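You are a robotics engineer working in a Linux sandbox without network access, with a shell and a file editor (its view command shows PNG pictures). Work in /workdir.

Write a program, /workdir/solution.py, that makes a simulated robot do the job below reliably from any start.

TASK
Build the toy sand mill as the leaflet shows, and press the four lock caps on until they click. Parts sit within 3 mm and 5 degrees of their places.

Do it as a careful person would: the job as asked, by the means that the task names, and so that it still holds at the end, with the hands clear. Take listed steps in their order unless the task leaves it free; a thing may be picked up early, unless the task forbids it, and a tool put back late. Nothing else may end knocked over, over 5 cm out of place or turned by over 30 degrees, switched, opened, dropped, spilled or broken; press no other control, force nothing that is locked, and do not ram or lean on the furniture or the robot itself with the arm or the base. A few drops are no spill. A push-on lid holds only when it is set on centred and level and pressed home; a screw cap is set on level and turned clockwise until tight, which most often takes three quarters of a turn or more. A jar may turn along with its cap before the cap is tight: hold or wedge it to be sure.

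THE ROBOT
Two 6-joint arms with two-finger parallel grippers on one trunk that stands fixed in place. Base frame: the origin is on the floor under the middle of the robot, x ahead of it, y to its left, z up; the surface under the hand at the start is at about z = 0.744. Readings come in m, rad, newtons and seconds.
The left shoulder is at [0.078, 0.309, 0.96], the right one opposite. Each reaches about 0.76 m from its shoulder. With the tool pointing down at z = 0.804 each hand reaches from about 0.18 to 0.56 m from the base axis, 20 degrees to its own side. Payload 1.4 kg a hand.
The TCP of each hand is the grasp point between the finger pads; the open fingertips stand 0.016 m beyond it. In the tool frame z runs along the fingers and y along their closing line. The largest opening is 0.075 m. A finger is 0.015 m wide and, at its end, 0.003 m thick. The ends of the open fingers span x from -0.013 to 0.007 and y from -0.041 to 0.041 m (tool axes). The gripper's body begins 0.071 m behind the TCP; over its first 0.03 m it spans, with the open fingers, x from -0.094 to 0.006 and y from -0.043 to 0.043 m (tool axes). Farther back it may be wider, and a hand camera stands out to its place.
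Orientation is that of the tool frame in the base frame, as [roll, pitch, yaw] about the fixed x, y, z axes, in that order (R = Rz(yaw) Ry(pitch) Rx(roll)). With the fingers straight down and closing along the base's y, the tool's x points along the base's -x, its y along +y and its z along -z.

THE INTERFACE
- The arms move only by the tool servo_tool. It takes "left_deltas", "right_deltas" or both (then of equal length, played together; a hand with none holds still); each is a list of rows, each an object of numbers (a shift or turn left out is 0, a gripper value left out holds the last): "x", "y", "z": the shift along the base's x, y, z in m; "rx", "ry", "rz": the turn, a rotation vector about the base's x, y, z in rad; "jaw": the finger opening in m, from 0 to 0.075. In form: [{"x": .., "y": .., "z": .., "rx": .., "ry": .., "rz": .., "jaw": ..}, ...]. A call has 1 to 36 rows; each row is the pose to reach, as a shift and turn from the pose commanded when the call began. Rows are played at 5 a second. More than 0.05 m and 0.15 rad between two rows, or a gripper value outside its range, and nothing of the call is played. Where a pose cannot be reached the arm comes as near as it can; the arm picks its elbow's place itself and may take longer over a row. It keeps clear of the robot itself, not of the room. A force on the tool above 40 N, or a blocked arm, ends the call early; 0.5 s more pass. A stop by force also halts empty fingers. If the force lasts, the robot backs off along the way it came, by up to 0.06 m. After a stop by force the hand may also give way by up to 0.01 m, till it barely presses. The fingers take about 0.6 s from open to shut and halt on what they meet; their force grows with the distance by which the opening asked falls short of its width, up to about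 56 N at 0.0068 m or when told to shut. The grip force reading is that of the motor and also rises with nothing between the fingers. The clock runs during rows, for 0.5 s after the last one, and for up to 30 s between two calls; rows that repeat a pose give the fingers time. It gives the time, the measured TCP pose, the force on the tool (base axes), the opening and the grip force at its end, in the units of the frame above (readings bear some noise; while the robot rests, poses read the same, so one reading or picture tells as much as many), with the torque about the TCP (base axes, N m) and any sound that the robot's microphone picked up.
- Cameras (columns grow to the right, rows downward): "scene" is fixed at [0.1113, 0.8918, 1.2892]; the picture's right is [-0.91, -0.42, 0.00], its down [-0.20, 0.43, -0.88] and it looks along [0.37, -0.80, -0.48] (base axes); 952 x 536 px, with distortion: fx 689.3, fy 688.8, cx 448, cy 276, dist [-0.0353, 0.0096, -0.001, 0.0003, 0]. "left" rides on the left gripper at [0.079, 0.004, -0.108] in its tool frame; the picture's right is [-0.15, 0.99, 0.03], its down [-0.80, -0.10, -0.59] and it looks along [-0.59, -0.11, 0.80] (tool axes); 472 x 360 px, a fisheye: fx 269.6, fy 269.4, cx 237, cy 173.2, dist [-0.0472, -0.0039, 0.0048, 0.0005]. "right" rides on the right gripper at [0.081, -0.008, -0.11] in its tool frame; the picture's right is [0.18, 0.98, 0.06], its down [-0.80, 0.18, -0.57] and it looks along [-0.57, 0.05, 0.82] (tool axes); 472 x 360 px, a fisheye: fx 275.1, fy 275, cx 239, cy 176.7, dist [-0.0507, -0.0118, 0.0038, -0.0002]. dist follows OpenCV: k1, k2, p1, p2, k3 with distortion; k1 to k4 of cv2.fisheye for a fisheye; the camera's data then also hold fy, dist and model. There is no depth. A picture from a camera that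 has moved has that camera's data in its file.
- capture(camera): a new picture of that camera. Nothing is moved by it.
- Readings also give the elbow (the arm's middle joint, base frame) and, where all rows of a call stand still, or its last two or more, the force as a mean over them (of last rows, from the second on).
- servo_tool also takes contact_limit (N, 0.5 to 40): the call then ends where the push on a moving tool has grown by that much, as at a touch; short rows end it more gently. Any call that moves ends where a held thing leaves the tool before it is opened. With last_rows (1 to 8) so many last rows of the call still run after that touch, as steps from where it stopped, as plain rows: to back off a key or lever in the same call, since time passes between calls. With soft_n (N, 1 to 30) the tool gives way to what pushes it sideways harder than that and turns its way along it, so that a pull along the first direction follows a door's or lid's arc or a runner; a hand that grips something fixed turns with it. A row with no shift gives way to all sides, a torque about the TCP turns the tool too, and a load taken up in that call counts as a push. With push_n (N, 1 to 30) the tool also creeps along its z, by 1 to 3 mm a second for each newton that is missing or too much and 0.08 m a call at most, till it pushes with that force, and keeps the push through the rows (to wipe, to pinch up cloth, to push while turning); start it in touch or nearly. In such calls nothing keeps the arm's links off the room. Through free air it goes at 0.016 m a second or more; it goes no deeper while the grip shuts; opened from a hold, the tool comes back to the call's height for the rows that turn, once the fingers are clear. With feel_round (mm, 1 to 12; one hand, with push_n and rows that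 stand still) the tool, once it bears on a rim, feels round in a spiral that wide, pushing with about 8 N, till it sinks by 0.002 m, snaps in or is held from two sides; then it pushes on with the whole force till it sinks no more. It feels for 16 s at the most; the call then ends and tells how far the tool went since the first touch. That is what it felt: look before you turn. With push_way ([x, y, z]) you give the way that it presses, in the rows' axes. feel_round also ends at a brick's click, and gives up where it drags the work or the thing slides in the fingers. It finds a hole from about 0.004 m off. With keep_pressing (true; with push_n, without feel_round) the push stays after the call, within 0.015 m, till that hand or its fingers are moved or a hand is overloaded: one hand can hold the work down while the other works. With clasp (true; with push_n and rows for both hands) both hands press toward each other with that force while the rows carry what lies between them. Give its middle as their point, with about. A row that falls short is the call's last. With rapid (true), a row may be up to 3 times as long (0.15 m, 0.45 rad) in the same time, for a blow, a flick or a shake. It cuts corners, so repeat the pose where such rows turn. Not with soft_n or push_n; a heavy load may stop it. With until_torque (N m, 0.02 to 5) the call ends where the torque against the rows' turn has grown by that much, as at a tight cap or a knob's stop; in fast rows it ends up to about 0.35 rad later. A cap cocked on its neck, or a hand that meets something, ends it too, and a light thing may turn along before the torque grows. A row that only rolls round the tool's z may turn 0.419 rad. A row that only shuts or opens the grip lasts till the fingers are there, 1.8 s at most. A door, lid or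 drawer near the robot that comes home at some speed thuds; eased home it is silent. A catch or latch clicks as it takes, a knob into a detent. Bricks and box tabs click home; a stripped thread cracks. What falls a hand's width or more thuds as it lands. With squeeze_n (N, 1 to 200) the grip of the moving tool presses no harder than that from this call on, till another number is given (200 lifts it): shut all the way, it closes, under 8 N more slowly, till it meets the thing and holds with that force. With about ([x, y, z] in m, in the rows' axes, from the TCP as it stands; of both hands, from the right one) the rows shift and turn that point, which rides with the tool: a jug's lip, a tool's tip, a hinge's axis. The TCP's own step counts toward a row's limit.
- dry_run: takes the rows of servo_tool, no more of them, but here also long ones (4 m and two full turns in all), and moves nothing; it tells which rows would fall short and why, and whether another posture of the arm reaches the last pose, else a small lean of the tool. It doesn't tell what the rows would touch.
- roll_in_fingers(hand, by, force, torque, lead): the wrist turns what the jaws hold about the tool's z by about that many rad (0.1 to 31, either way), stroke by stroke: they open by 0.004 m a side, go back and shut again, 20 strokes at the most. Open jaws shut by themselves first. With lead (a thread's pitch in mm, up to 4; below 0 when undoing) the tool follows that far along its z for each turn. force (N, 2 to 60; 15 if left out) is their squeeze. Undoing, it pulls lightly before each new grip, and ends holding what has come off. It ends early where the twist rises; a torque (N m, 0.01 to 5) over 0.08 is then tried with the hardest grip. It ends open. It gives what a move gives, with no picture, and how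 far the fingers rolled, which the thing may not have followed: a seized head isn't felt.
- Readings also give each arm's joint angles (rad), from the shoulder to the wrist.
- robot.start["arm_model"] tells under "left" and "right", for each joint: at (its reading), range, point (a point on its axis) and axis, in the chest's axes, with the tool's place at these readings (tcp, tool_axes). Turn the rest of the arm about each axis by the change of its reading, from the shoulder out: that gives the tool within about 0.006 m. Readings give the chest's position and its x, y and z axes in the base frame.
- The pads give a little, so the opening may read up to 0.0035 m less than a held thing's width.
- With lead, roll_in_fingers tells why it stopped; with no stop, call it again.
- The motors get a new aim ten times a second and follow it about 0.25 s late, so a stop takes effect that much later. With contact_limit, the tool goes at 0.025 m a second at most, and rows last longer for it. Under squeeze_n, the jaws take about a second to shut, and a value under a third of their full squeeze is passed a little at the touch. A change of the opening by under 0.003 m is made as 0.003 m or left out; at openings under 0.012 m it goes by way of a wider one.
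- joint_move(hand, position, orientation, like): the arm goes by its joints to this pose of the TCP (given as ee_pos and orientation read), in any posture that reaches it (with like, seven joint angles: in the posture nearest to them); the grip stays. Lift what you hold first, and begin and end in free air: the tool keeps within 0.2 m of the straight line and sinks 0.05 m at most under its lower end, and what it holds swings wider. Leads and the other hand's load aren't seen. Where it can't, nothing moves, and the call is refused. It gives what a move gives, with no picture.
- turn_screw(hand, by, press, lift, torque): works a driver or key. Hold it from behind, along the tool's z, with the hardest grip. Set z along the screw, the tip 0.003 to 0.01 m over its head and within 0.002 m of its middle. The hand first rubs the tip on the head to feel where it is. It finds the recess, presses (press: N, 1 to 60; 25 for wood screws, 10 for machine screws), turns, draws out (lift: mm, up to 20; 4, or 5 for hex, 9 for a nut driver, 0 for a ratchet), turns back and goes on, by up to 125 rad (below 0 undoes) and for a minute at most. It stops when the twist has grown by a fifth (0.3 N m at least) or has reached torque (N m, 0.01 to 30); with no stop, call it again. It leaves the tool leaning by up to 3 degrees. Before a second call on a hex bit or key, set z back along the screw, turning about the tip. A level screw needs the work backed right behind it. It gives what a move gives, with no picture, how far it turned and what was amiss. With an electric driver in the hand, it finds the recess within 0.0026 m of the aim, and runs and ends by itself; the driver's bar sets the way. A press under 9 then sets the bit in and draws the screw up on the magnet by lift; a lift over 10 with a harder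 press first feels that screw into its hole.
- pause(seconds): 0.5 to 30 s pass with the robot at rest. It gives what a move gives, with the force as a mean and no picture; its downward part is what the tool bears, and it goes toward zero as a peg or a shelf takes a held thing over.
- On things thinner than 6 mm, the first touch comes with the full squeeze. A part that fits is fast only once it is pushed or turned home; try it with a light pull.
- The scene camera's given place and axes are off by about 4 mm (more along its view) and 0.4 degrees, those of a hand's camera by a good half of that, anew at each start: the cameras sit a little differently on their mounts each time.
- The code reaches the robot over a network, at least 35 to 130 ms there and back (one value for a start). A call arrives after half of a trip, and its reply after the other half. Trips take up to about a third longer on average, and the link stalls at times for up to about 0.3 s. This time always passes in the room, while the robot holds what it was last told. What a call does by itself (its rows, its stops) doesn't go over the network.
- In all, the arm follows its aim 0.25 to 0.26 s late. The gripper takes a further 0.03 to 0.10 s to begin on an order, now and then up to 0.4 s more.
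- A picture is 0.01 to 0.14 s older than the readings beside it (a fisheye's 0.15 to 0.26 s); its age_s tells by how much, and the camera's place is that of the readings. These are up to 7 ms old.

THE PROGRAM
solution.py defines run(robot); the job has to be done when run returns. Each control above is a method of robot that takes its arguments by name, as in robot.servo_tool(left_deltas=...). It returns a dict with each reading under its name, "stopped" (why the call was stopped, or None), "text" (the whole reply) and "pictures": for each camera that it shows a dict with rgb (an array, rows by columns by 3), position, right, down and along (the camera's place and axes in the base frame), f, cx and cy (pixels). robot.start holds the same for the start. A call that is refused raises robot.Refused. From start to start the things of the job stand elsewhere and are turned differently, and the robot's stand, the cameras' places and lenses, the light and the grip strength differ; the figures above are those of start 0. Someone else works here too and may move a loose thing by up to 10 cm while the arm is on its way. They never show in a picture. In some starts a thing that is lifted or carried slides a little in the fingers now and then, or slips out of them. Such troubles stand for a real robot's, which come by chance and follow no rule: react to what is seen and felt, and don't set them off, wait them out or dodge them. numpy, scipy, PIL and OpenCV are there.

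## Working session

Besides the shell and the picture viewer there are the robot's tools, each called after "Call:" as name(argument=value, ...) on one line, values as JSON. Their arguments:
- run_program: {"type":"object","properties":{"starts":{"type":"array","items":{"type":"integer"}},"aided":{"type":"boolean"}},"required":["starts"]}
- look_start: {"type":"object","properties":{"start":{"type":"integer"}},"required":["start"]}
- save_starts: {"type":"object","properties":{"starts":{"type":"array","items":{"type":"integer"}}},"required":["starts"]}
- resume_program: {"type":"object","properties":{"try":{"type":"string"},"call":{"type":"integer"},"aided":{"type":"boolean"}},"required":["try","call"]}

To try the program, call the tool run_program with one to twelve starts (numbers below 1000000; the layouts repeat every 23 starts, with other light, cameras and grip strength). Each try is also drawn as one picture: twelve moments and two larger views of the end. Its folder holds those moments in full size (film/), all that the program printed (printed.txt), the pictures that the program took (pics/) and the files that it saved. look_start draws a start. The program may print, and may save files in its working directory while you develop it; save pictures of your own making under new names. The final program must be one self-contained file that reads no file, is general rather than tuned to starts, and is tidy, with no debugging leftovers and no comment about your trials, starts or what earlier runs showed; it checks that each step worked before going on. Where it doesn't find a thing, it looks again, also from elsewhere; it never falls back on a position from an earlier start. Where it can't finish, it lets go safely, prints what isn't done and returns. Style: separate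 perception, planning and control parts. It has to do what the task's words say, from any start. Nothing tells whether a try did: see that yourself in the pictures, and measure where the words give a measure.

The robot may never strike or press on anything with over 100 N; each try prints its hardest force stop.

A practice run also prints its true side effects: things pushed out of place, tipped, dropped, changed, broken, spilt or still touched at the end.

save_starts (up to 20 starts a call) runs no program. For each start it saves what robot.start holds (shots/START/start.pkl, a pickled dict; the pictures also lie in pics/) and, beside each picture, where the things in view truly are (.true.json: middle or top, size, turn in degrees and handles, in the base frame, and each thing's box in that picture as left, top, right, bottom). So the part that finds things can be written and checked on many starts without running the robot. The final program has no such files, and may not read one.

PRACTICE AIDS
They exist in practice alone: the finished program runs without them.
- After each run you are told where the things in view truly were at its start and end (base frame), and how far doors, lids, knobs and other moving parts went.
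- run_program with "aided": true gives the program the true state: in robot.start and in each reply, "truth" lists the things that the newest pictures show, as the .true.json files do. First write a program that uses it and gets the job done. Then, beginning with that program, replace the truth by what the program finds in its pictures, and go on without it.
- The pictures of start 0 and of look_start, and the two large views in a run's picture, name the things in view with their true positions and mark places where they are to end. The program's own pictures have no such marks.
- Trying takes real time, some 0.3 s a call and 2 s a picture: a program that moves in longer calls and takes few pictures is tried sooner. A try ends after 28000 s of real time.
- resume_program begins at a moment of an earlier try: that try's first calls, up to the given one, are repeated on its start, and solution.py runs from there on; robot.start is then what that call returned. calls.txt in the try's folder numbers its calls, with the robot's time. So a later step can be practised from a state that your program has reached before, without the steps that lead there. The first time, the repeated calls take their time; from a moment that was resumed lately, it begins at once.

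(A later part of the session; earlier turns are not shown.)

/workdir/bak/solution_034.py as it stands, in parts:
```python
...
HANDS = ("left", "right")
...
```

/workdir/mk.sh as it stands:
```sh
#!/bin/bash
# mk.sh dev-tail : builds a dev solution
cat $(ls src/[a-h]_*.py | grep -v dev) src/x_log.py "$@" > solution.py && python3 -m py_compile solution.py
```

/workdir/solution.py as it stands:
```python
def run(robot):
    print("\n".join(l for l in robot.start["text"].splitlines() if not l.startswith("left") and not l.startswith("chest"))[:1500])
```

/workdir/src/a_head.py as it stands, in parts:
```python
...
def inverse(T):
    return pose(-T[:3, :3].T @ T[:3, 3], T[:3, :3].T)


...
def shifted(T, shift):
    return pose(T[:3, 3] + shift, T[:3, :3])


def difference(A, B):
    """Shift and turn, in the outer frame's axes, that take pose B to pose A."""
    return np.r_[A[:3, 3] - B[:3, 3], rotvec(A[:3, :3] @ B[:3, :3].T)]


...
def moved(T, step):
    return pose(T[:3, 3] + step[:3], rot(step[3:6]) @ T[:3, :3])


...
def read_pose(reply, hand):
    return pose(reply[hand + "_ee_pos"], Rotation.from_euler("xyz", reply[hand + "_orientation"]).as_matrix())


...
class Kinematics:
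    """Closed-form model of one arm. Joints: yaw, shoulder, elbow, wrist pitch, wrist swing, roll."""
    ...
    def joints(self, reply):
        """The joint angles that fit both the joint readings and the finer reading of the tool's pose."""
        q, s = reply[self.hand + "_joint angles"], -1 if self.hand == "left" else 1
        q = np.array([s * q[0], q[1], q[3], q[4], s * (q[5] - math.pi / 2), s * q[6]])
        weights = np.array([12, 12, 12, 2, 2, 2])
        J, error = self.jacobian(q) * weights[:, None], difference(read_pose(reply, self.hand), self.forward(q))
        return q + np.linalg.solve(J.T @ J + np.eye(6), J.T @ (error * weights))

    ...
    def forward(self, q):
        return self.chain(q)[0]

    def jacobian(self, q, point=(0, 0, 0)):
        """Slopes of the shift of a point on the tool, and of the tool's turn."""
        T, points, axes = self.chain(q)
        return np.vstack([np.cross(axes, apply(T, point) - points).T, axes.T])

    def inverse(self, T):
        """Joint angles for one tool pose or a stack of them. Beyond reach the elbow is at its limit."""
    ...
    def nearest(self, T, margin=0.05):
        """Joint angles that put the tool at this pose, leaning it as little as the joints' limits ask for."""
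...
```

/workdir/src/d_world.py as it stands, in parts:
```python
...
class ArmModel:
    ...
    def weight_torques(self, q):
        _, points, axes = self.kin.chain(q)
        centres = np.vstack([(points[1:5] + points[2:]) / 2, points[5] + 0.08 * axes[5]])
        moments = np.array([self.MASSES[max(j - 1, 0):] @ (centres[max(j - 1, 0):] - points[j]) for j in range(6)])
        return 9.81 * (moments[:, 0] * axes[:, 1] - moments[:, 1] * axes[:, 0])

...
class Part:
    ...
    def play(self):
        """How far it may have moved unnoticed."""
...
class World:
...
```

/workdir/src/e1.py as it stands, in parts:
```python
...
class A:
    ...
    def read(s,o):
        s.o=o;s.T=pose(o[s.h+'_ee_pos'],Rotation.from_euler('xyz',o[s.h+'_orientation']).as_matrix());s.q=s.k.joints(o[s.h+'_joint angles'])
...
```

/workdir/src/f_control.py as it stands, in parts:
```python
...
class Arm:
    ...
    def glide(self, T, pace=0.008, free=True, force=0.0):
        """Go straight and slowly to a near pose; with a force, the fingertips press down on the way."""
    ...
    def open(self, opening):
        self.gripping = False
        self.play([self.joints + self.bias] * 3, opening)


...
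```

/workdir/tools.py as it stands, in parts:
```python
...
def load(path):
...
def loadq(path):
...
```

Call:
resume_program(try="035_start178", call=408)

```text
start 178: the program ran to its end; ended at 777 s after 0 calls; force stops 0; side effects: none; picture: runs/039_start178/film.png
truly, at the start (base frame, m): mill base middle [0.476, 0.057, 0.761], turned -162.0 degrees; short side frame middle [0.65, 0.143, 0.782], turned -3.0 degrees; short side frame middle [0.632, 0.206, 0.782], turned 12.0 degrees; big paddle wheel middle [0.476, -0.134, 0.782], turned 117.0 degrees; tall side frame middle [0.441, 0.264, 0.796], turned -118.0 degrees; tall side frame middle [0.623, 0.317, 0.796], turned -48.0 degrees; small paddle wheel middle [0.544, 0.447, 0.773], turned -26.0 degrees; top deck middle [0.666, 0.009, 0.759], turned -43.0 degrees; sand hopper middle [0.649, -0.235, 0.775], turned 5.0 degrees; hopper sieve middle [0.4, -0.371, 0.76], turned -68.0 degrees; lock cap middle [0.371, -0.245, 0.756], turned 31.0 degrees; lock cap middle [0.456, -0.229, 0.756], turned 177.0 degrees; lock cap middle [0.529, -0.391, 0.756], turned 65.0 degrees; lock cap middle [0.759, -0.116, 0.756], turned 163.0 degrees
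truly, at the end (base frame, m): mill base middle [0.475, 0.057, 0.761], turned -162.0 degrees; short side frame middle [0.485, 0.025, 0.793], turned 19.0 degrees; short side frame middle [0.464, 0.089, 0.793], turned 19.0 degrees; big paddle wheel middle [0.475, 0.057, 0.8], turned -162.0 degrees; tall side frame middle [0.485, 0.025, 0.862], turned -161.0 degrees; small paddle wheel middle [0.475, 0.058, 0.865], turned 19.0 degrees; top deck middle [0.475, 0.057, 0.905], turned 19.0 degrees; sand hopper middle [0.649, -0.235, 0.775], turned 5.0 degrees; hopper sieve middle [0.4, -0.371, 0.76], turned -68.0 degrees; lock cap middle [0.521, 0.037, 0.909], turned -172.0 degrees; lock cap middle [0.723, -0.124, 0.756], turned 163.0 degrees; leaflet middle [0.874, 0.016, 0.881], turned -82.0 degrees
time: 777.2
right_ee_pos: [0.6938, -0.142, 0.7586]
right_orientation: [-3.136, 0.691, -2.711]
right_force: [-4.0, -2.1, 18.6]
right_moment: [-0.05, -0.01, -0.02]
right_finger_gap: 0.0
right_grip_force: 42.0
right_joint angles: [0.222, 1.592, 0.0, 0.15, 0.719, 1.443, -0.162]
right_elbow: [0.337, -0.2371, 0.9549]
right hand out of reach, approached as far as the arm can: row 1 (row 1: the arm is stretched; short by 0.032 m and 0.07 rad)
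right joints allow a turn about the tool's z of: [2.269, -1.92]
stops so far: 1
```

```bash
cd /workdir && cp bak/solution_034.py solution.py; cat src/x_log.py; cat > t106.py <<'EOF'
from lib import *
np.set_printoptions(precision=3,suppress=True,linewidth=200)
for d in sorted(glob.glob('runs/02[34]*')+glob.glob('runs/033*')):
    if not os.path.exists(d+'/log.pkl'): continue
    L=loadq(d+'/log.pkl');m={h:min((o[h+'_joint angles'][3],i) for i,(n,kw,o) in enumerate(L) if h+'_joint angles' in o) for h in HANDS}
    print(d[5:],m,[(i,o['stopped'][:60]) for i,(n,kw,o) in enumerate(L) if o.get('stopped')],[i for i,(n,kw,o) in enumerate(L) if 'out of reach' in o.get('text','')])
EOF
python3 t106.py
```

```text
import pickle, time, os, sys, threading, faulthandler
class Logged:
    """Development wrapper that records each call and kills a run that hangs."""
    LIMIT = 3000
    def __init__(self, robot):
        self.r = robot; self.start = robot.start; self.Refused = robot.Refused
        self.f = open('log.pkl', 'wb'); self.n = 0; self.t0 = self.last = time.time()
        self.put('start', {}, robot.start)
        threading.Thread(target=self.dog, daemon=True).start()
    def dog(self):
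        while time.time() - self.last < 300 and time.time() - self.t0 < self.LIMIT + 120: time.sleep(2)
        print('WATCHDOG', flush=True); faulthandler.dump_traceback(open('hang.txt', 'w')); os._exit(3)
    def put(self, name, kw, out):
        o = dict(out); o['pictures'] = {c: dict(p, rgb=cv2.imencode('.png', p['rgb'])[1]) for c, p in (out.get('pictures') or {}).items()}
        pickle.dump((name, kw, o), self.f); self.f.flush(); self.n += 1
    def __getattr__(self, name):
        fn = getattr(self.r, name)
        def call(**kw):
            if time.time() - self.t0 > self.LIMIT: raise SystemError('time limit of the dev run')
            t = time.time(); out = fn(**kw); out['wall'] = time.time() - t; self.last = time.time()
            self.put(name, kw, out); self.out = out
            odd = [l for l in out['text'].split('\n') if not l.startswith(('left_', 'right_', 'chest ', 'time:', 'left joints allow', 'right joints allow', 'taken', 'stops so far'))]
            if odd and name != 'capture' and 'DBG' in globals(): dbg('      !!', self.n - 1, odd)
            return out
        return call
023_start143 {'left': (0.536, 149), 'right': (0.443, 359)} [] []
023_start144 {'left': (0.983, 168), 'right': (0.583, 275)} [] []
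023_start145 {'left': (0.63, 50), 'right': (1.161, 0)} [] []
023_start146 {'left': (0.866, 369), 'right': (0.668, 337)} [] []
023_start147 {'left': (0.63, 241), 'right': (0.379, 318)} [] []
023_start148 {'left': (0.41, 478), 'right': (0.574, 320)} [] []
023_start149 {'left': (1.265, 0), 'right': (0.836, 296)} [] []
023_start150 {'left': (0.508, 49), 'right': (0.782, 442)} [] []
023_start151 {'left': (0.78, 255), 'right': (1.395, 0)} [] [285]
023_start152 {'left': (0.429, 275), 'right': (0.96, 306)} [] []
023_start153 {'left': (0.552, 61), 'right': (0.688, 230)} [] []
023_start154 {'left': (0.916, 192), 'right': (0.368, 534)} [] []
024_start150 {'left': (0.511, 48), 'right': (0.799, 197)} [] []
024_start155 {'left': (0.838, 280), 'right': (0.494, 389)} [] []
024_start156 {'left': (0.777, 225), 'right': (0.302, 369)} [] []
024_start157 {'left': (0.513, 25), 'right': (0.48, 427)} [] []
024_start158 {'left': (0.665, 120), 'right': (0.74, 346)} [] []
024_start159 {'left': (0.75, 390), 'right': (0.902, 200)} [] []
024_start160 {'left': (0.782, 149), 'right': (0.941, 205)} [] []
024_start161 {'left': (0.668, 209), 'right': (0.51, 382)} [] []
024_start162 {'left': (0.771, 25), 'right': (0.461, 432)} [] []
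024_start163 {'left': (0.442, 63), 'right': (1.382, 37)} [] [32]
024_start164 {'left': (0.857, 333), 'right': (0.668, 271)} [] []
024_start165 {'left': (0.576, 80), 'right': (1.26, 0)} [(319, 'stopped in row 7 (left hand): the held thing left the tool; ')] []
033_start1002 {'left': (0.833, 122), 'right': (1.299, 0)} [] []
033_start1030 {'left': (0.815, 219), 'right': (0.524, 349)} [] []
033_start1036 {'left': (0.782, 26), 'right': (0.421, 303)} [] []
033_start1048 {'left': (0.827, 122), 'right': (1.339, 0)} [(338, 'stopped in row 9 (left hand): the held thing left the tool; ')] []
033_start1057 {'left': (0.784, 123), 'right': (0.958, 185)} [] []
033_start1083 {'left': (0.41, 403), 'right': (0.757, 314)} [] []
033_start1088 {'left': (0.592, 48), 'right': (1.682, 17)} [] []
033_start1097 {'left': (0.819, 367), 'right': (0.384, 581)} [] []
033_start1098 {'left': (0.808, 261), 'right': (0.607, 233)} [] []
033_start1134 {'left': (0.522, 49), 'right': (1.674, 17)} [] []
033_start1147 {'left': (0.911, 480), 'right': (0.735, 441)} [] []
033_start163 {'left': (0.44, 201), 'right': (0.764, 334)} [] []
```

```bash
cd /workdir && cat > t107.py <<'EOF'
from lib import *
np.set_printoptions(precision=3,suppress=True,linewidth=200)
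D={}
for d in sorted(glob.glob('runs/02[34]*')+glob.glob('runs/033*')):
    if not os.path.exists(d+'/log.pkl'): continue
    L=loadq(d+'/log.pkl');st=L[0][2]
    for h in HANDS:
        k=Kinematics(h,st);C=read_pose(st,h);rows=[]
        for i,(n,kw,o) in enumerate(L):
            if h+'_deltas' in kw:
                r=kw[h+'_deltas'][-1];C=moved(C,np.array([r[a] for a in('x','y','z','rx','ry','rz')]))
                if not o.get('stopped'): rows.append((i,C,k.inverse(C),k.joints(o),read_pose(o,h),o[h+'_joint angles']))
            if o.get('stopped'): C=read_pose(o,h)
        D[d[5:],h]=(k,rows,[i for i,(n,kw,o) in enumerate(L) if o.get('stopped')],{a:b for a,b in st.items() if a!='pictures'})
pickle.dump(D,open('dat/cmd.pkl','wb'))
EOF
python3 t107.py; cat > t108.py <<'EOF'
from lib import *
np.set_printoptions(precision=3,suppress=True,linewidth=200)
D=pickle.load(open('dat/cmd.pkl','rb'))
K=Kinematics
dist=lambda q:1000*math.sqrt(K.UPPER**2+K.FORE**2+2*K.UPPER*K.FORE*math.cos(q+K.FORE_BEND))
for key,(k,rows,stops,st) in D.items():
    s=[(i,qc[2],q[2],dist(q[2])-dist(qc[2])) for i,C,qc,q,T,raw in rows if qc[2]<.56]
    if s: print(key,stops,' '.join('%.2f>%.2f:%.1f'%x[1:] for x in s[:7]))
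print(st['arm_model']['right'])
EOF
python3 t108.py
```

```text
('023_start143', 'left') [] 0.53>0.54:-0.0
('023_start143', 'right') [] 0.41>0.44:-0.8
('023_start144', 'right') [] 0.55>0.58:-1.2
('023_start147', 'right') [] 0.40>0.38:0.4 0.50>0.51:-0.2
('023_start148', 'left') [] 0.47>0.49:-0.6 0.41>0.44:-0.6 0.54>0.54:0.1 0.40>0.41:-0.3
('023_start148', 'right') [] 0.51>0.57:-2.4
('023_start150', 'left') [] 0.51>0.51:0.2 0.50>0.53:-0.8
('023_start152', 'left') [] 0.39>0.43:-0.8
('023_start153', 'left') [] 0.52>0.57:-1.8
('023_start154', 'right') [] 0.56>0.54:0.7 0.49>0.54:-1.8 0.43>0.45:-0.6 0.40>0.40:-0.0 0.43>0.44:-0.2 0.49>0.49:-0.2 0.56>0.58:-0.7
('024_start150', 'left') [] 0.52>0.51:0.2 0.49>0.52:-0.9
('024_start155', 'right') [] 0.51>0.56:-2.1 0.48>0.49:-0.5
('024_start156', 'right') [] 0.54>0.55:-0.5 0.40>0.39:0.1 0.44>0.45:-0.1 0.48>0.46:0.6 0.42>0.41:0.1 0.45>0.45:-0.0 0.45>0.40:1.2
('024_start157', 'left') [] 0.47>0.51:-1.3
('024_start157', 'right') [] 0.53>0.57:-1.7 0.55>0.56:-0.1 0.42>0.48:-1.7
('024_start161', 'right') [] 0.46>0.51:-1.6
('024_start162', 'right') [] 0.50>0.48:0.8 0.39>0.46:-1.7
('024_start163', 'left') [] 0.43>0.44:-0.3
('024_start165', 'left') [319] 0.55>0.58:-1.1
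('033_start1030', 'right') [] 0.55>0.57:-0.6 0.49>0.53:-1.1
('033_start1036', 'right') [] 0.39>0.42:-0.6
('033_start1083', 'left') [] 0.40>0.41:-0.2
('033_start1097', 'right') [] 0.51>0.49:0.5 0.43>0.47:-1.0 0.44>0.50:-1.9 0.39>0.38:0.2
('033_start163', 'left') [] 0.43>0.44:-0.3
{'at': [-0.47927, 0.1035, 0.0, 1.64864, 1.39801, 1.57446, -0.46705], 'range': [[-2.58309, 3.01942], [-1.53589, 2.05949], [0.0, 0.0], [0.03491, 3.05433], [-1.53589, 1.53589], [0.03491, 3.10669], [-2.05949, 2.05949]], 'point': [[0.06, -0.3, -0.0409], [0.0778, -0.3092, 0.0], [0.0778, -0.3092, 0.0], [0.1019, -0.3218, 0.2626], [0.3254, -0.4379, 0.2774], [0.3598, -0.4558, 0.2031], [0.3245, -0.4376, 0.1681]], 'axis': [[0.0, 0.0, 1.0], [0.4612, 0.8873, 0.0], [0.0, 0.0, 0.0], [0.4612, 0.8873, 0.0], [0.4612, 0.8873, 0.0], [-0.8873, 0.4612, 0.0086], [-0.0093, 0.0008, -1.0]], 'slides': [False, False, False, False, False, False, False], 'tcp': [0.2793, -0.437, 0.0375], 'tool_axes': [[-0.9999, 0.0123, 0.0093], [0.0123, 0.9999, 0.0006], [-0.0093, 0.0008, -1.0]]}
```

```bash
cd /workdir && cat > t109.py <<'EOF'
from lib import *
np.set_printoptions(precision=3,suppress=True,linewidth=200)
D=pickle.load(open('dat/cmd.pkl','rb'))
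k,rows,stops,st=D['024_start156','right']
for i,C,qc,q,T,raw in rows:
    if 355<i<376: print(i,qc,q-qc,raw[3],difference(T,C)*1000)
def offset(k,st,rows):
    w=World(st|{'pictures':PICS});m=w.arms[k.hand];A=[];b=[]
    for (i0,_,qc0,q0,_,_),(i,C,qc,q,T,raw) in zip(rows,rows[1:]):
        if qc[2]<.6: continue
        Ji=np.linalg.inv(k.jacobian(qc));tq=np.abs(m.weight_torques(q))
        for j in range(6):
            if .012<abs(q[j]-q0[j])<.25:
                s=np.sign(q[j]-q0[j]);a=np.zeros(12);a[:6]=Ji[j];a[6+j]=-s
                A.append(a);b.append(q[j]-qc[j]+s*Arm.LAG_PER_TORQUE[j]*tq[j])
    A=np.array(A);b=np.array(b);W=np.ones(len(b))
    for _ in range(10):
        x=np.linalg.lstsq(A*W[:,None],b*W,rcond=None)[0];W=1/np.sqrt(1+((A@x-b)/.003)**2)
    return len(b),x*1000
PICS=pickle.load(open('shots/0/start.pkl','rb'))['pictures']
np.set_printoptions(precision=1)
for key,(k,rows,stops,st) in D.items():
    if stops or '156' in key[0] or '150' in key[0]:
        for a,b in zip([0]+stops,stops+[9999]):
            r=[r for r in rows if a<r[0]<b]
            if len(r)>8: print(key,a,*offset(k,st,r))
EOF
python3 t109.py
```

```text
356 [ 0.594  1.104  0.442  0.857 -0.052 -0.105] [ 0.002  0.057 -0.062  0.016 -0.     0.011] 0.38 [  2.194   3.314 -13.576  -0.157  13.218  -6.394]
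357 [ 0.607  1.089  0.466  0.821  0.004 -0.025] [-0.009  0.057 -0.045  0.035 -0.016 -0.014] 0.421 [ -0.202  -4.22  -22.793 -24.789  40.185  12.421]
360 [ 0.598  1.096  0.449  0.85  -0.057 -0.081] [ 0.003  0.051 -0.062  0.027  0.021  0.016] 0.387 [  2.035   0.053 -11.653 -13.117  10.296 -23.301]
361 [ 0.6    1.179  0.42   0.872 -0.037 -0.098] [ 0.001 -0.006 -0.042  0.01   0.001  0.016] 0.377 [  3.241   3.361  18.057  29.464 -26.202 -12.342]
362 [ 0.6    1.114  0.416  0.876 -0.008 -0.032] [ 0.001  0.041 -0.052  0.023 -0.013 -0.008] 0.363 [-0.193  2.493 -8.582 -3.728 12.009 15.221]
363 [ 0.591  1.103  0.44   0.84   0.001 -0.025] [ 0.001  0.028  0.011  0.004 -0.014 -0.01 ] 0.45 [ -4.09    0.151 -21.968 -21.611  37.693  17.375]
366 [ 0.592  1.124  0.424  0.839 -0.057 -0.078] [ 0.007  0.01  -0.059  0.024  0.016  0.013] 0.365 [  0.927   3.361  12.752  12.254 -21.555 -13.548]
367 [ 0.598  1.127  0.451  0.859 -0.004 -0.028] [ 0.001  0.007 -0.03   0.007 -0.007 -0.006] 0.421 [  1.431   2.842   5.953  10.119 -13.088   9.651]
368 [ 0.598  1.171  0.423  0.861 -0.012 -0.036] [ 0.    -0.019 -0.008  0.005 -0.001 -0.   ] 0.415 [  0.772   0.796  13.706  12.89  -17.324   0.612]
369 [ 0.598  1.101  0.445  0.861 -0.015 -0.022] [ 0.002  0.051 -0.143  0.055  0.003 -0.013] 0.302 [  5.189   3.637  14.817  12.127 -36.936   8.754]
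372 [ 0.587  0.993  0.436  0.817 -0.032 -0.019] [ 0.006  0.072 -0.068  0.053  0.015 -0.007] 0.368 [ -0.936   0.329 -26.316 -44.422  38.774  -1.507]
373 [ 0.77   0.519  2.227 -0.279  0.125  0.123] [-0.003 -0.016 -0.018  0.031 -0.015 -0.008] 2.21 [ 2.127  3.073  7.501  5.606  3.407 12.57 ]
374 [ 0.747  0.603  2.238 -0.376  0.089  0.092] [ 0.009 -0.021 -0.011  0.021  0.017  0.015] 2.227 [  2.33    4.196   8.654   4.88  -11.31  -13.38 ]
375 [ 0.754  0.575  2.229 -0.36   0.105  0.104] [ 0.001  0.006 -0.001  0.003  0.003  0.003] 2.227 [-1.149 -0.962 -2.62  -5.694  6.03  -3.989]
('023_start150', 'left') 0 209 [-0.1 -0.5 -0.5 -0.5  3.1 -2.5  5.6  6.6  7.1 11.5 12.7 11. ]
('023_start150', 'right') 0 203 [-0.1  1.3 -0.5  2.   1.3  0.5  5.6  5.2  6.7 15.  11.8 12.6]
('024_start150', 'left') 0 176 [-0.5 -0.7 -0.5 -1.5  0.8 -1.4  4.7  6.3  6.4 10.8 11.7 11.3]
('024_start150', 'right') 0 194 [ 0.1  1.2 -0.3  1.5  2.1  1.8  6.3  5.   7.8 15.1 11.4 13. ]
('024_start156', 'left') 0 242 [-0.1  0.6 -1.3  2.9  1.7  1.5  5.8  5.9  5.5 13.  11.1 13.4]
('024_start156', 'right') 0 162 [-0.8  0.5 -0.8  1.4  4.3  0.2  5.9  5.3  7.1 14.8 11.9  9.8]
('024_start165', 'left') 0 227 [-0.9 -0.3 -1.4 -0.3  3.6 -1.2  5.1  6.4  6.9 13.7 11.3 14.4]
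('024_start165', 'left') 319 62 [-1.4  0.7 -2.3  2.6 10.2 -0.1  7.   6.9  4.9 11.4 13.  15.5]
('024_start165', 'right') 0 47 [-0.4 -0.2 -1.4  2.5  2.7 -0.1  5.8  4.8  8.1 13.6 10.4 10.8]
('033_start1048', 'left') 0 255 [-0.9 -0.5 -1.2  1.3  4.8  0.   7.7  5.9  6.4 15.  10.6 12. ]
('033_start1048', 'left') 338 41 [ 0.   0.1 -1.7  2.   1.5 -6.2  4.9  7.2  3.7 12.2 12.6  6.8]
```

```bash
cd /workdir && cat > src/x_sync.py <<'EOF'
def run(robot):
    global DBG
    DBG = open('dbg.txt', 'w')
    np.set_printoptions(precision=1,suppress=True,linewidth=200)
    rig = Rig(robot); K=Kinematics
    dist=lambda q:1000*math.sqrt(K.UPPER**2+K.FORE**2+2*K.UPPER*K.FORE*math.cos(q+K.FORE_BEND))
    def jm(arm,q):
        T=arm.kin.forward(q);s=-1 if arm.hand=='left' else 1
        r=robot.joint_move(hand=arm.hand,position=T[:3,3].tolist(),orientation=Rotation.from_matrix(T[:3,:3]).as_euler('xyz').tolist(),like=[float(x) for x in(s*q[0],q[1],0,q[2],q[3],s*q[4]+math.pi/2,s*q[5])])
        arm.commanded=T;rig.read(r)
        print(' jm',r['time'],r['stopped'],(arm.joints-q)*1000,[l for l in r['text'].split('\n') if not l.startswith(('left','right_','right joints','chest','time'))])
    def probe(arm):
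        out=[]
        for az,sh in((-.5,.6),(0,1.0),(.5,.9)):
            m=[]
            for e in (.55,.41):
                B=np.array([0,-.49,1,-.51,0,0]);q=np.array([az,sh,.47,1.3,0,0])
                arm.play([q+B*(e-.47)]*4+[q]*8);m.append(arm.joints[2])
            out.append([dist(x)-dist(.47) for x in m])
        print(arm.hand,np.mean(out,1),np.ravel(out))
    if robot.start['time']>0:
        arm=rig.arms['right']
        jm(arm,arm.kin.nearest(shifted(arm.kin.forward(arm.joints),.04*EZ),.15));print(arm.joints*1000,arm.force)
        arm.glide(shifted(arm.tool,[-.03,0,.05]));print(arm.joints*1000,arm.force)
        return
    arm=rig.arms['right']
    probe(arm);jm(arm,np.array([0,.3,1.5,1.2,0,0]));probe(arm);jm(arm,arm.joints);probe(arm)
EOF
./mk.sh src/x_dbg.py src/x_sync.py
```

```text
(no output)
```

Call:
run_program(starts=[156,162])

```text
start 156: the program ran to its end; ended at 69 s after 20 calls; force stops 0; side effects: none; picture: runs/040_start156/film.png
truly, at the start (base frame, m): mill base middle [0.535, 0.067, 0.748], turned -53.0 degrees; short side frame middle [0.63, 0.296, 0.77], turned 103.0 degrees; short side frame middle [0.491, 0.278, 0.77], turned -112.0 degrees; big paddle wheel middle [0.428, 0.394, 0.77], turned 106.0 degrees; tall side frame middle [0.711, 0.344, 0.784], turned -89.0 degrees; tall side frame middle [0.342, 0.245, 0.784], turned 108.0 degrees; small paddle wheel middle [0.654, -0.259, 0.761], turned -43.0 degrees; top deck middle [0.504, -0.165, 0.747], turned 169.0 degrees; sand hopper middle [0.352, -0.17, 0.762], turned 149.0 degrees; hopper sieve middle [0.518, -0.324, 0.747], turned 90.0 degrees; lock cap middle [0.398, -0.249, 0.744], turned -148.0 degrees; lock cap middle [0.63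, -0.135, 0.744], turned 16.0 degrees; lock cap middle [0.302, 0.087, 0.744], turned 73.0 degrees; lock cap middle [0.398, 0.171, 0.744], turned 110.0 degrees
truly, at the end (base frame, m): mill base middle [0.535, 0.067, 0.748], turned -53.0 degrees; short side frame middle [0.63, 0.296, 0.77], turned 103.0 degrees; short side frame middle [0.491, 0.278, 0.77], turned -112.0 degrees; big paddle wheel middle [0.428, 0.394, 0.77], turned 106.0 degrees; tall side frame middle [0.711, 0.344, 0.784], turned -89.0 degrees; tall side frame middle [0.342, 0.245, 0.784], turned 108.0 degrees; small paddle wheel middle [0.654, -0.259, 0.761], turned -43.0 degrees; top deck middle [0.504, -0.165, 0.747], turned 169.0 degrees; sand hopper middle [0.352, -0.17, 0.762], turned 149.0 degrees; hopper sieve middle [0.518, -0.324, 0.747], turned 90.0 degrees; lock cap middle [0.398, -0.249, 0.744], turned -148.0 degrees; lock cap middle [0.63, -0.135, 0.744], turned 16.0 degrees; lock cap middle [0.302, 0.087, 0.744], turned 73.0 degrees; lock cap middle [0.398, 0.171, 0.744], turned 110.0 degrees; leaflet middle [0.852, 0.07, 0.869], turned -88.0 degrees
right [ 1.1 -0.8 -0.6] [ 1.1  1.  -0.8 -0.8 -1.8  0.6]
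 jm 24.2 None [ 0.3 21.9 -6.4 24.4  2.3  7.7] []
right [-3.4  1.2  1. ] [-4.6 -2.2  1.4  1.   0.3  1.7]
 jm 46.6 None [ 1.7 -0.3  5.8  0.2  0.2  0.6] []
right [-0.1  0.3 -1. ] [-0.7  0.6  0.   0.6 -1.7 -0.3]

start 162: the program ran to its end; ended at 68 s after 20 calls; force stops 0; side effects: none; picture: runs/040_start162/film.png
truly, at the start (base frame, m): mill base middle [0.482, -0.018, 0.75], turned 172.0 degrees; short side frame middle [0.517, 0.129, 0.772], turned -113.0 degrees; short side frame middle [0.581, 0.14, 0.772], turned -97.0 degrees; big paddle wheel middle [0.64, -0.13, 0.772], turned 72.0 degrees; tall side frame middle [0.492, 0.388, 0.787], turned -108.0 degrees; tall side frame middle [0.458, 0.2, 0.787], turned -56.0 degrees; small paddle wheel middle [0.702, 0.321, 0.763], turned 114.0 degrees; top deck middle [0.399, -0.439, 0.749], turned -56.0 degrees; sand hopper middle [0.713, -0.493, 0.765], turned -105.0 degrees; hopper sieve middle [0.407, -0.312, 0.75], turned 137.0 degrees; lock cap middle [0.356, -0.277, 0.746], turned -159.0 degrees; lock cap middle [0.533, -0.157, 0.746], turned -63.0 degrees; lock cap middle [0.512, -0.434, 0.746], turned -87.0 degrees; lock cap middle [0.546, -0.294, 0.746], turned -46.0 degrees
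truly, at the end (base frame, m): mill base middle [0.482, -0.018, 0.75], turned 172.0 degrees; short side frame middle [0.517, 0.129, 0.772], turned -113.0 degrees; short side frame middle [0.581, 0.14, 0.772], turned -97.0 degrees; big paddle wheel middle [0.64, -0.13, 0.772], turned 72.0 degrees; tall side frame middle [0.492, 0.388, 0.787], turned -108.0 degrees; tall side frame middle [0.458, 0.2, 0.787], turned -56.0 degrees; small paddle wheel middle [0.702, 0.321, 0.763], turned 114.0 degrees; top deck middle [0.399, -0.439, 0.749], turned -56.0 degrees; sand hopper middle [0.713, -0.493, 0.765], turned -105.0 degrees; hopper sieve middle [0.407, -0.312, 0.75], turned 137.0 degrees; lock cap middle [0.356, -0.277, 0.746], turned -159.0 degrees; lock cap middle [0.533, -0.157, 0.746], turned -63.0 degrees; lock cap middle [0.512, -0.434, 0.746], turned -87.0 degrees; lock cap middle [0.546, -0.294, 0.746], turned -46.0 degrees; leaflet middle [0.872, -0.177, 0.871], turned -89.0 degrees
right [ 2.1 -1.2  1. ] [ 2.   2.1 -1.7 -0.8  0.4  1.5]
 jm 23.0 None [ 0.2 21.1 -5.9 21.6  0.5 -8.5] []
right [-0.1  0.8 -1.9] [-0.5  0.4 -0.   1.5 -2.8 -1.1]
 jm 45.3 None [ 1.7 -4.8 10.  -5.9 -1.1 -0.2] []
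right [-1.8 -2.4 -1.2] [-3.3 -0.3 -2.8 -1.9 -2.1 -0.4]
```

```bash
cd /workdir && ls && cat final.sh mk.sh && cp solution.py bak/solution_probe_sync.py && ./final.sh && md5sum solution.py bak/solution_034.py && cat src/x_sync.py
```

```text
__pycache__
att.py
bak
cal.py
cases.py
cs
d.sh
dat
dev.py
dims.json
ed.py
endpics.py
final.sh
g.py
gm.py
gz.py
hs
kin.pkl
layouts.pkl
lib.py
mk.sh
mv.sh
o1
o2
o3
o4
p.py
pics
plot.py
r62.sh
runs
shots
solution.py
src
st.py
start0
sv
t1.py
t10.py
t100.py
t101.py
t102.py
t103.py
t104.py
t105.py
t106.py
t107.py
t108.py
t109.py
t11.py
t12.py
t13.py
t14.py
t15.py
t16.py
t17.py
t18.py
t19.py
t2.py
t20.py
t21.py
t22.py
t23.py
t24.py
t25.py
t26.py
t27.py
t28.py
t29.py
t3.py
t30.py
t31.py
t32.py
t33.py
t34.py
t35.py
t36.py
t37.py
t38.py
t39.py
t4.py
t40.py
t41.py
t42.py
t43.py
t44.py
t45.py
t46.py
t47.py
t48.py
t49.py
t5.py
t50.py
t51.py
t52.py
t53.py
t54.py
t55.py
t56.py
t57.py
t58.py
t6.py
t60.py
t61.py
t62.py
t63.py
t64.py
t65.py
t66.py
t67.py
t68.py
t69.py
t7.py
t70.py
t71.py
t72.py
t73.py
t74.py
t8.py
t80.py
t81.py
t82.py
t83.py
t84.py
t85.py
t86.py
t87.py
t88.py
t89.py
t9.py
t90.py
t91.py
t92.py
t93.py
t94.py
t95.py
t96.py
t97.py
t98.py
tools.py
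v
vs.py
#!/bin/bash
# builds the final solution
cat $(ls src/[a-h]_*.py | grep -v dev) | grep -v '# dev$' > solution.py && python3 -m py_compile solution.py && grep -n "dbg\|# dev\|open(\"\|open('" solution.py; wc -l solution.py
#!/bin/bash
# mk.sh dev-tail : builds a dev solution
cat $(ls src/[a-h]_*.py | grep -v dev) src/x_log.py "$@" > solution.py && python3 -m py_compile solution.py
2737 solution.py
a11eba6cf2f22c84d79c09377c65351b  solution.py
a11eba6cf2f22c84d79c09377c65351b  bak/solution_034.py
def run(robot):
    global DBG
    DBG = open('dbg.txt', 'w')
    np.set_printoptions(precision=1,suppress=True,linewidth=200)
    rig = Rig(robot); K=Kinematics
    dist=lambda q:1000*math.sqrt(K.UPPER**2+K.FORE**2+2*K.UPPER*K.FORE*math.cos(q+K.FORE_BEND))
    def jm(arm,q):
        T=arm.kin.forward(q);s=-1 if arm.hand=='left' else 1
        r=robot.joint_move(hand=arm.hand,position=T[:3,3].tolist(),orientation=Rotation.from_matrix(T[:3,:3]).as_euler('xyz').tolist(),like=[float(x) for x in(s*q[0],q[1],0,q[2],q[3],s*q[4]+math.pi/2,s*q[5])])
        arm.commanded=T;rig.read(r)
        print(' jm',r['time'],r['stopped'],(arm.joints-q)*1000,[l for l in r['text'].split('\n') if not l.startswith(('left','right_','right joints','chest','time'))])
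    def probe(arm):
        out=[]
        for az,sh in((-.5,.6),(0,1.0),(.5,.9)):
            m=[]
            for e in (.55,.41):
                B=np.array([0,-.49,1,-.51,0,0]);q=np.array([az,sh,.47,1.3,0,0])
                arm.play([q+B*(e-.47)]*4+[q]*8);m.append(arm.joints[2])
            out.append([dist(x)-dist(.47) for x in m])
        print(arm.hand,np.mean(out,1),np.ravel(out))
    if robot.start['time']>0:
        arm=rig.arms['right']
        jm(arm,arm.kin.nearest(shifted(arm.kin.forward(arm.joints),.04*EZ),.15));print(arm.joints*1000,arm.force)
        arm.glide(shifted(arm.tool,[-.03,0,.05]));print(arm.joints*1000,arm.force)
        return
    arm=rig.arms['right']
    probe(arm);jm(arm,np.array([0,.3,1.5,1.2,0,0]));probe(arm);jm(arm,arm.joints);probe(arm)
```

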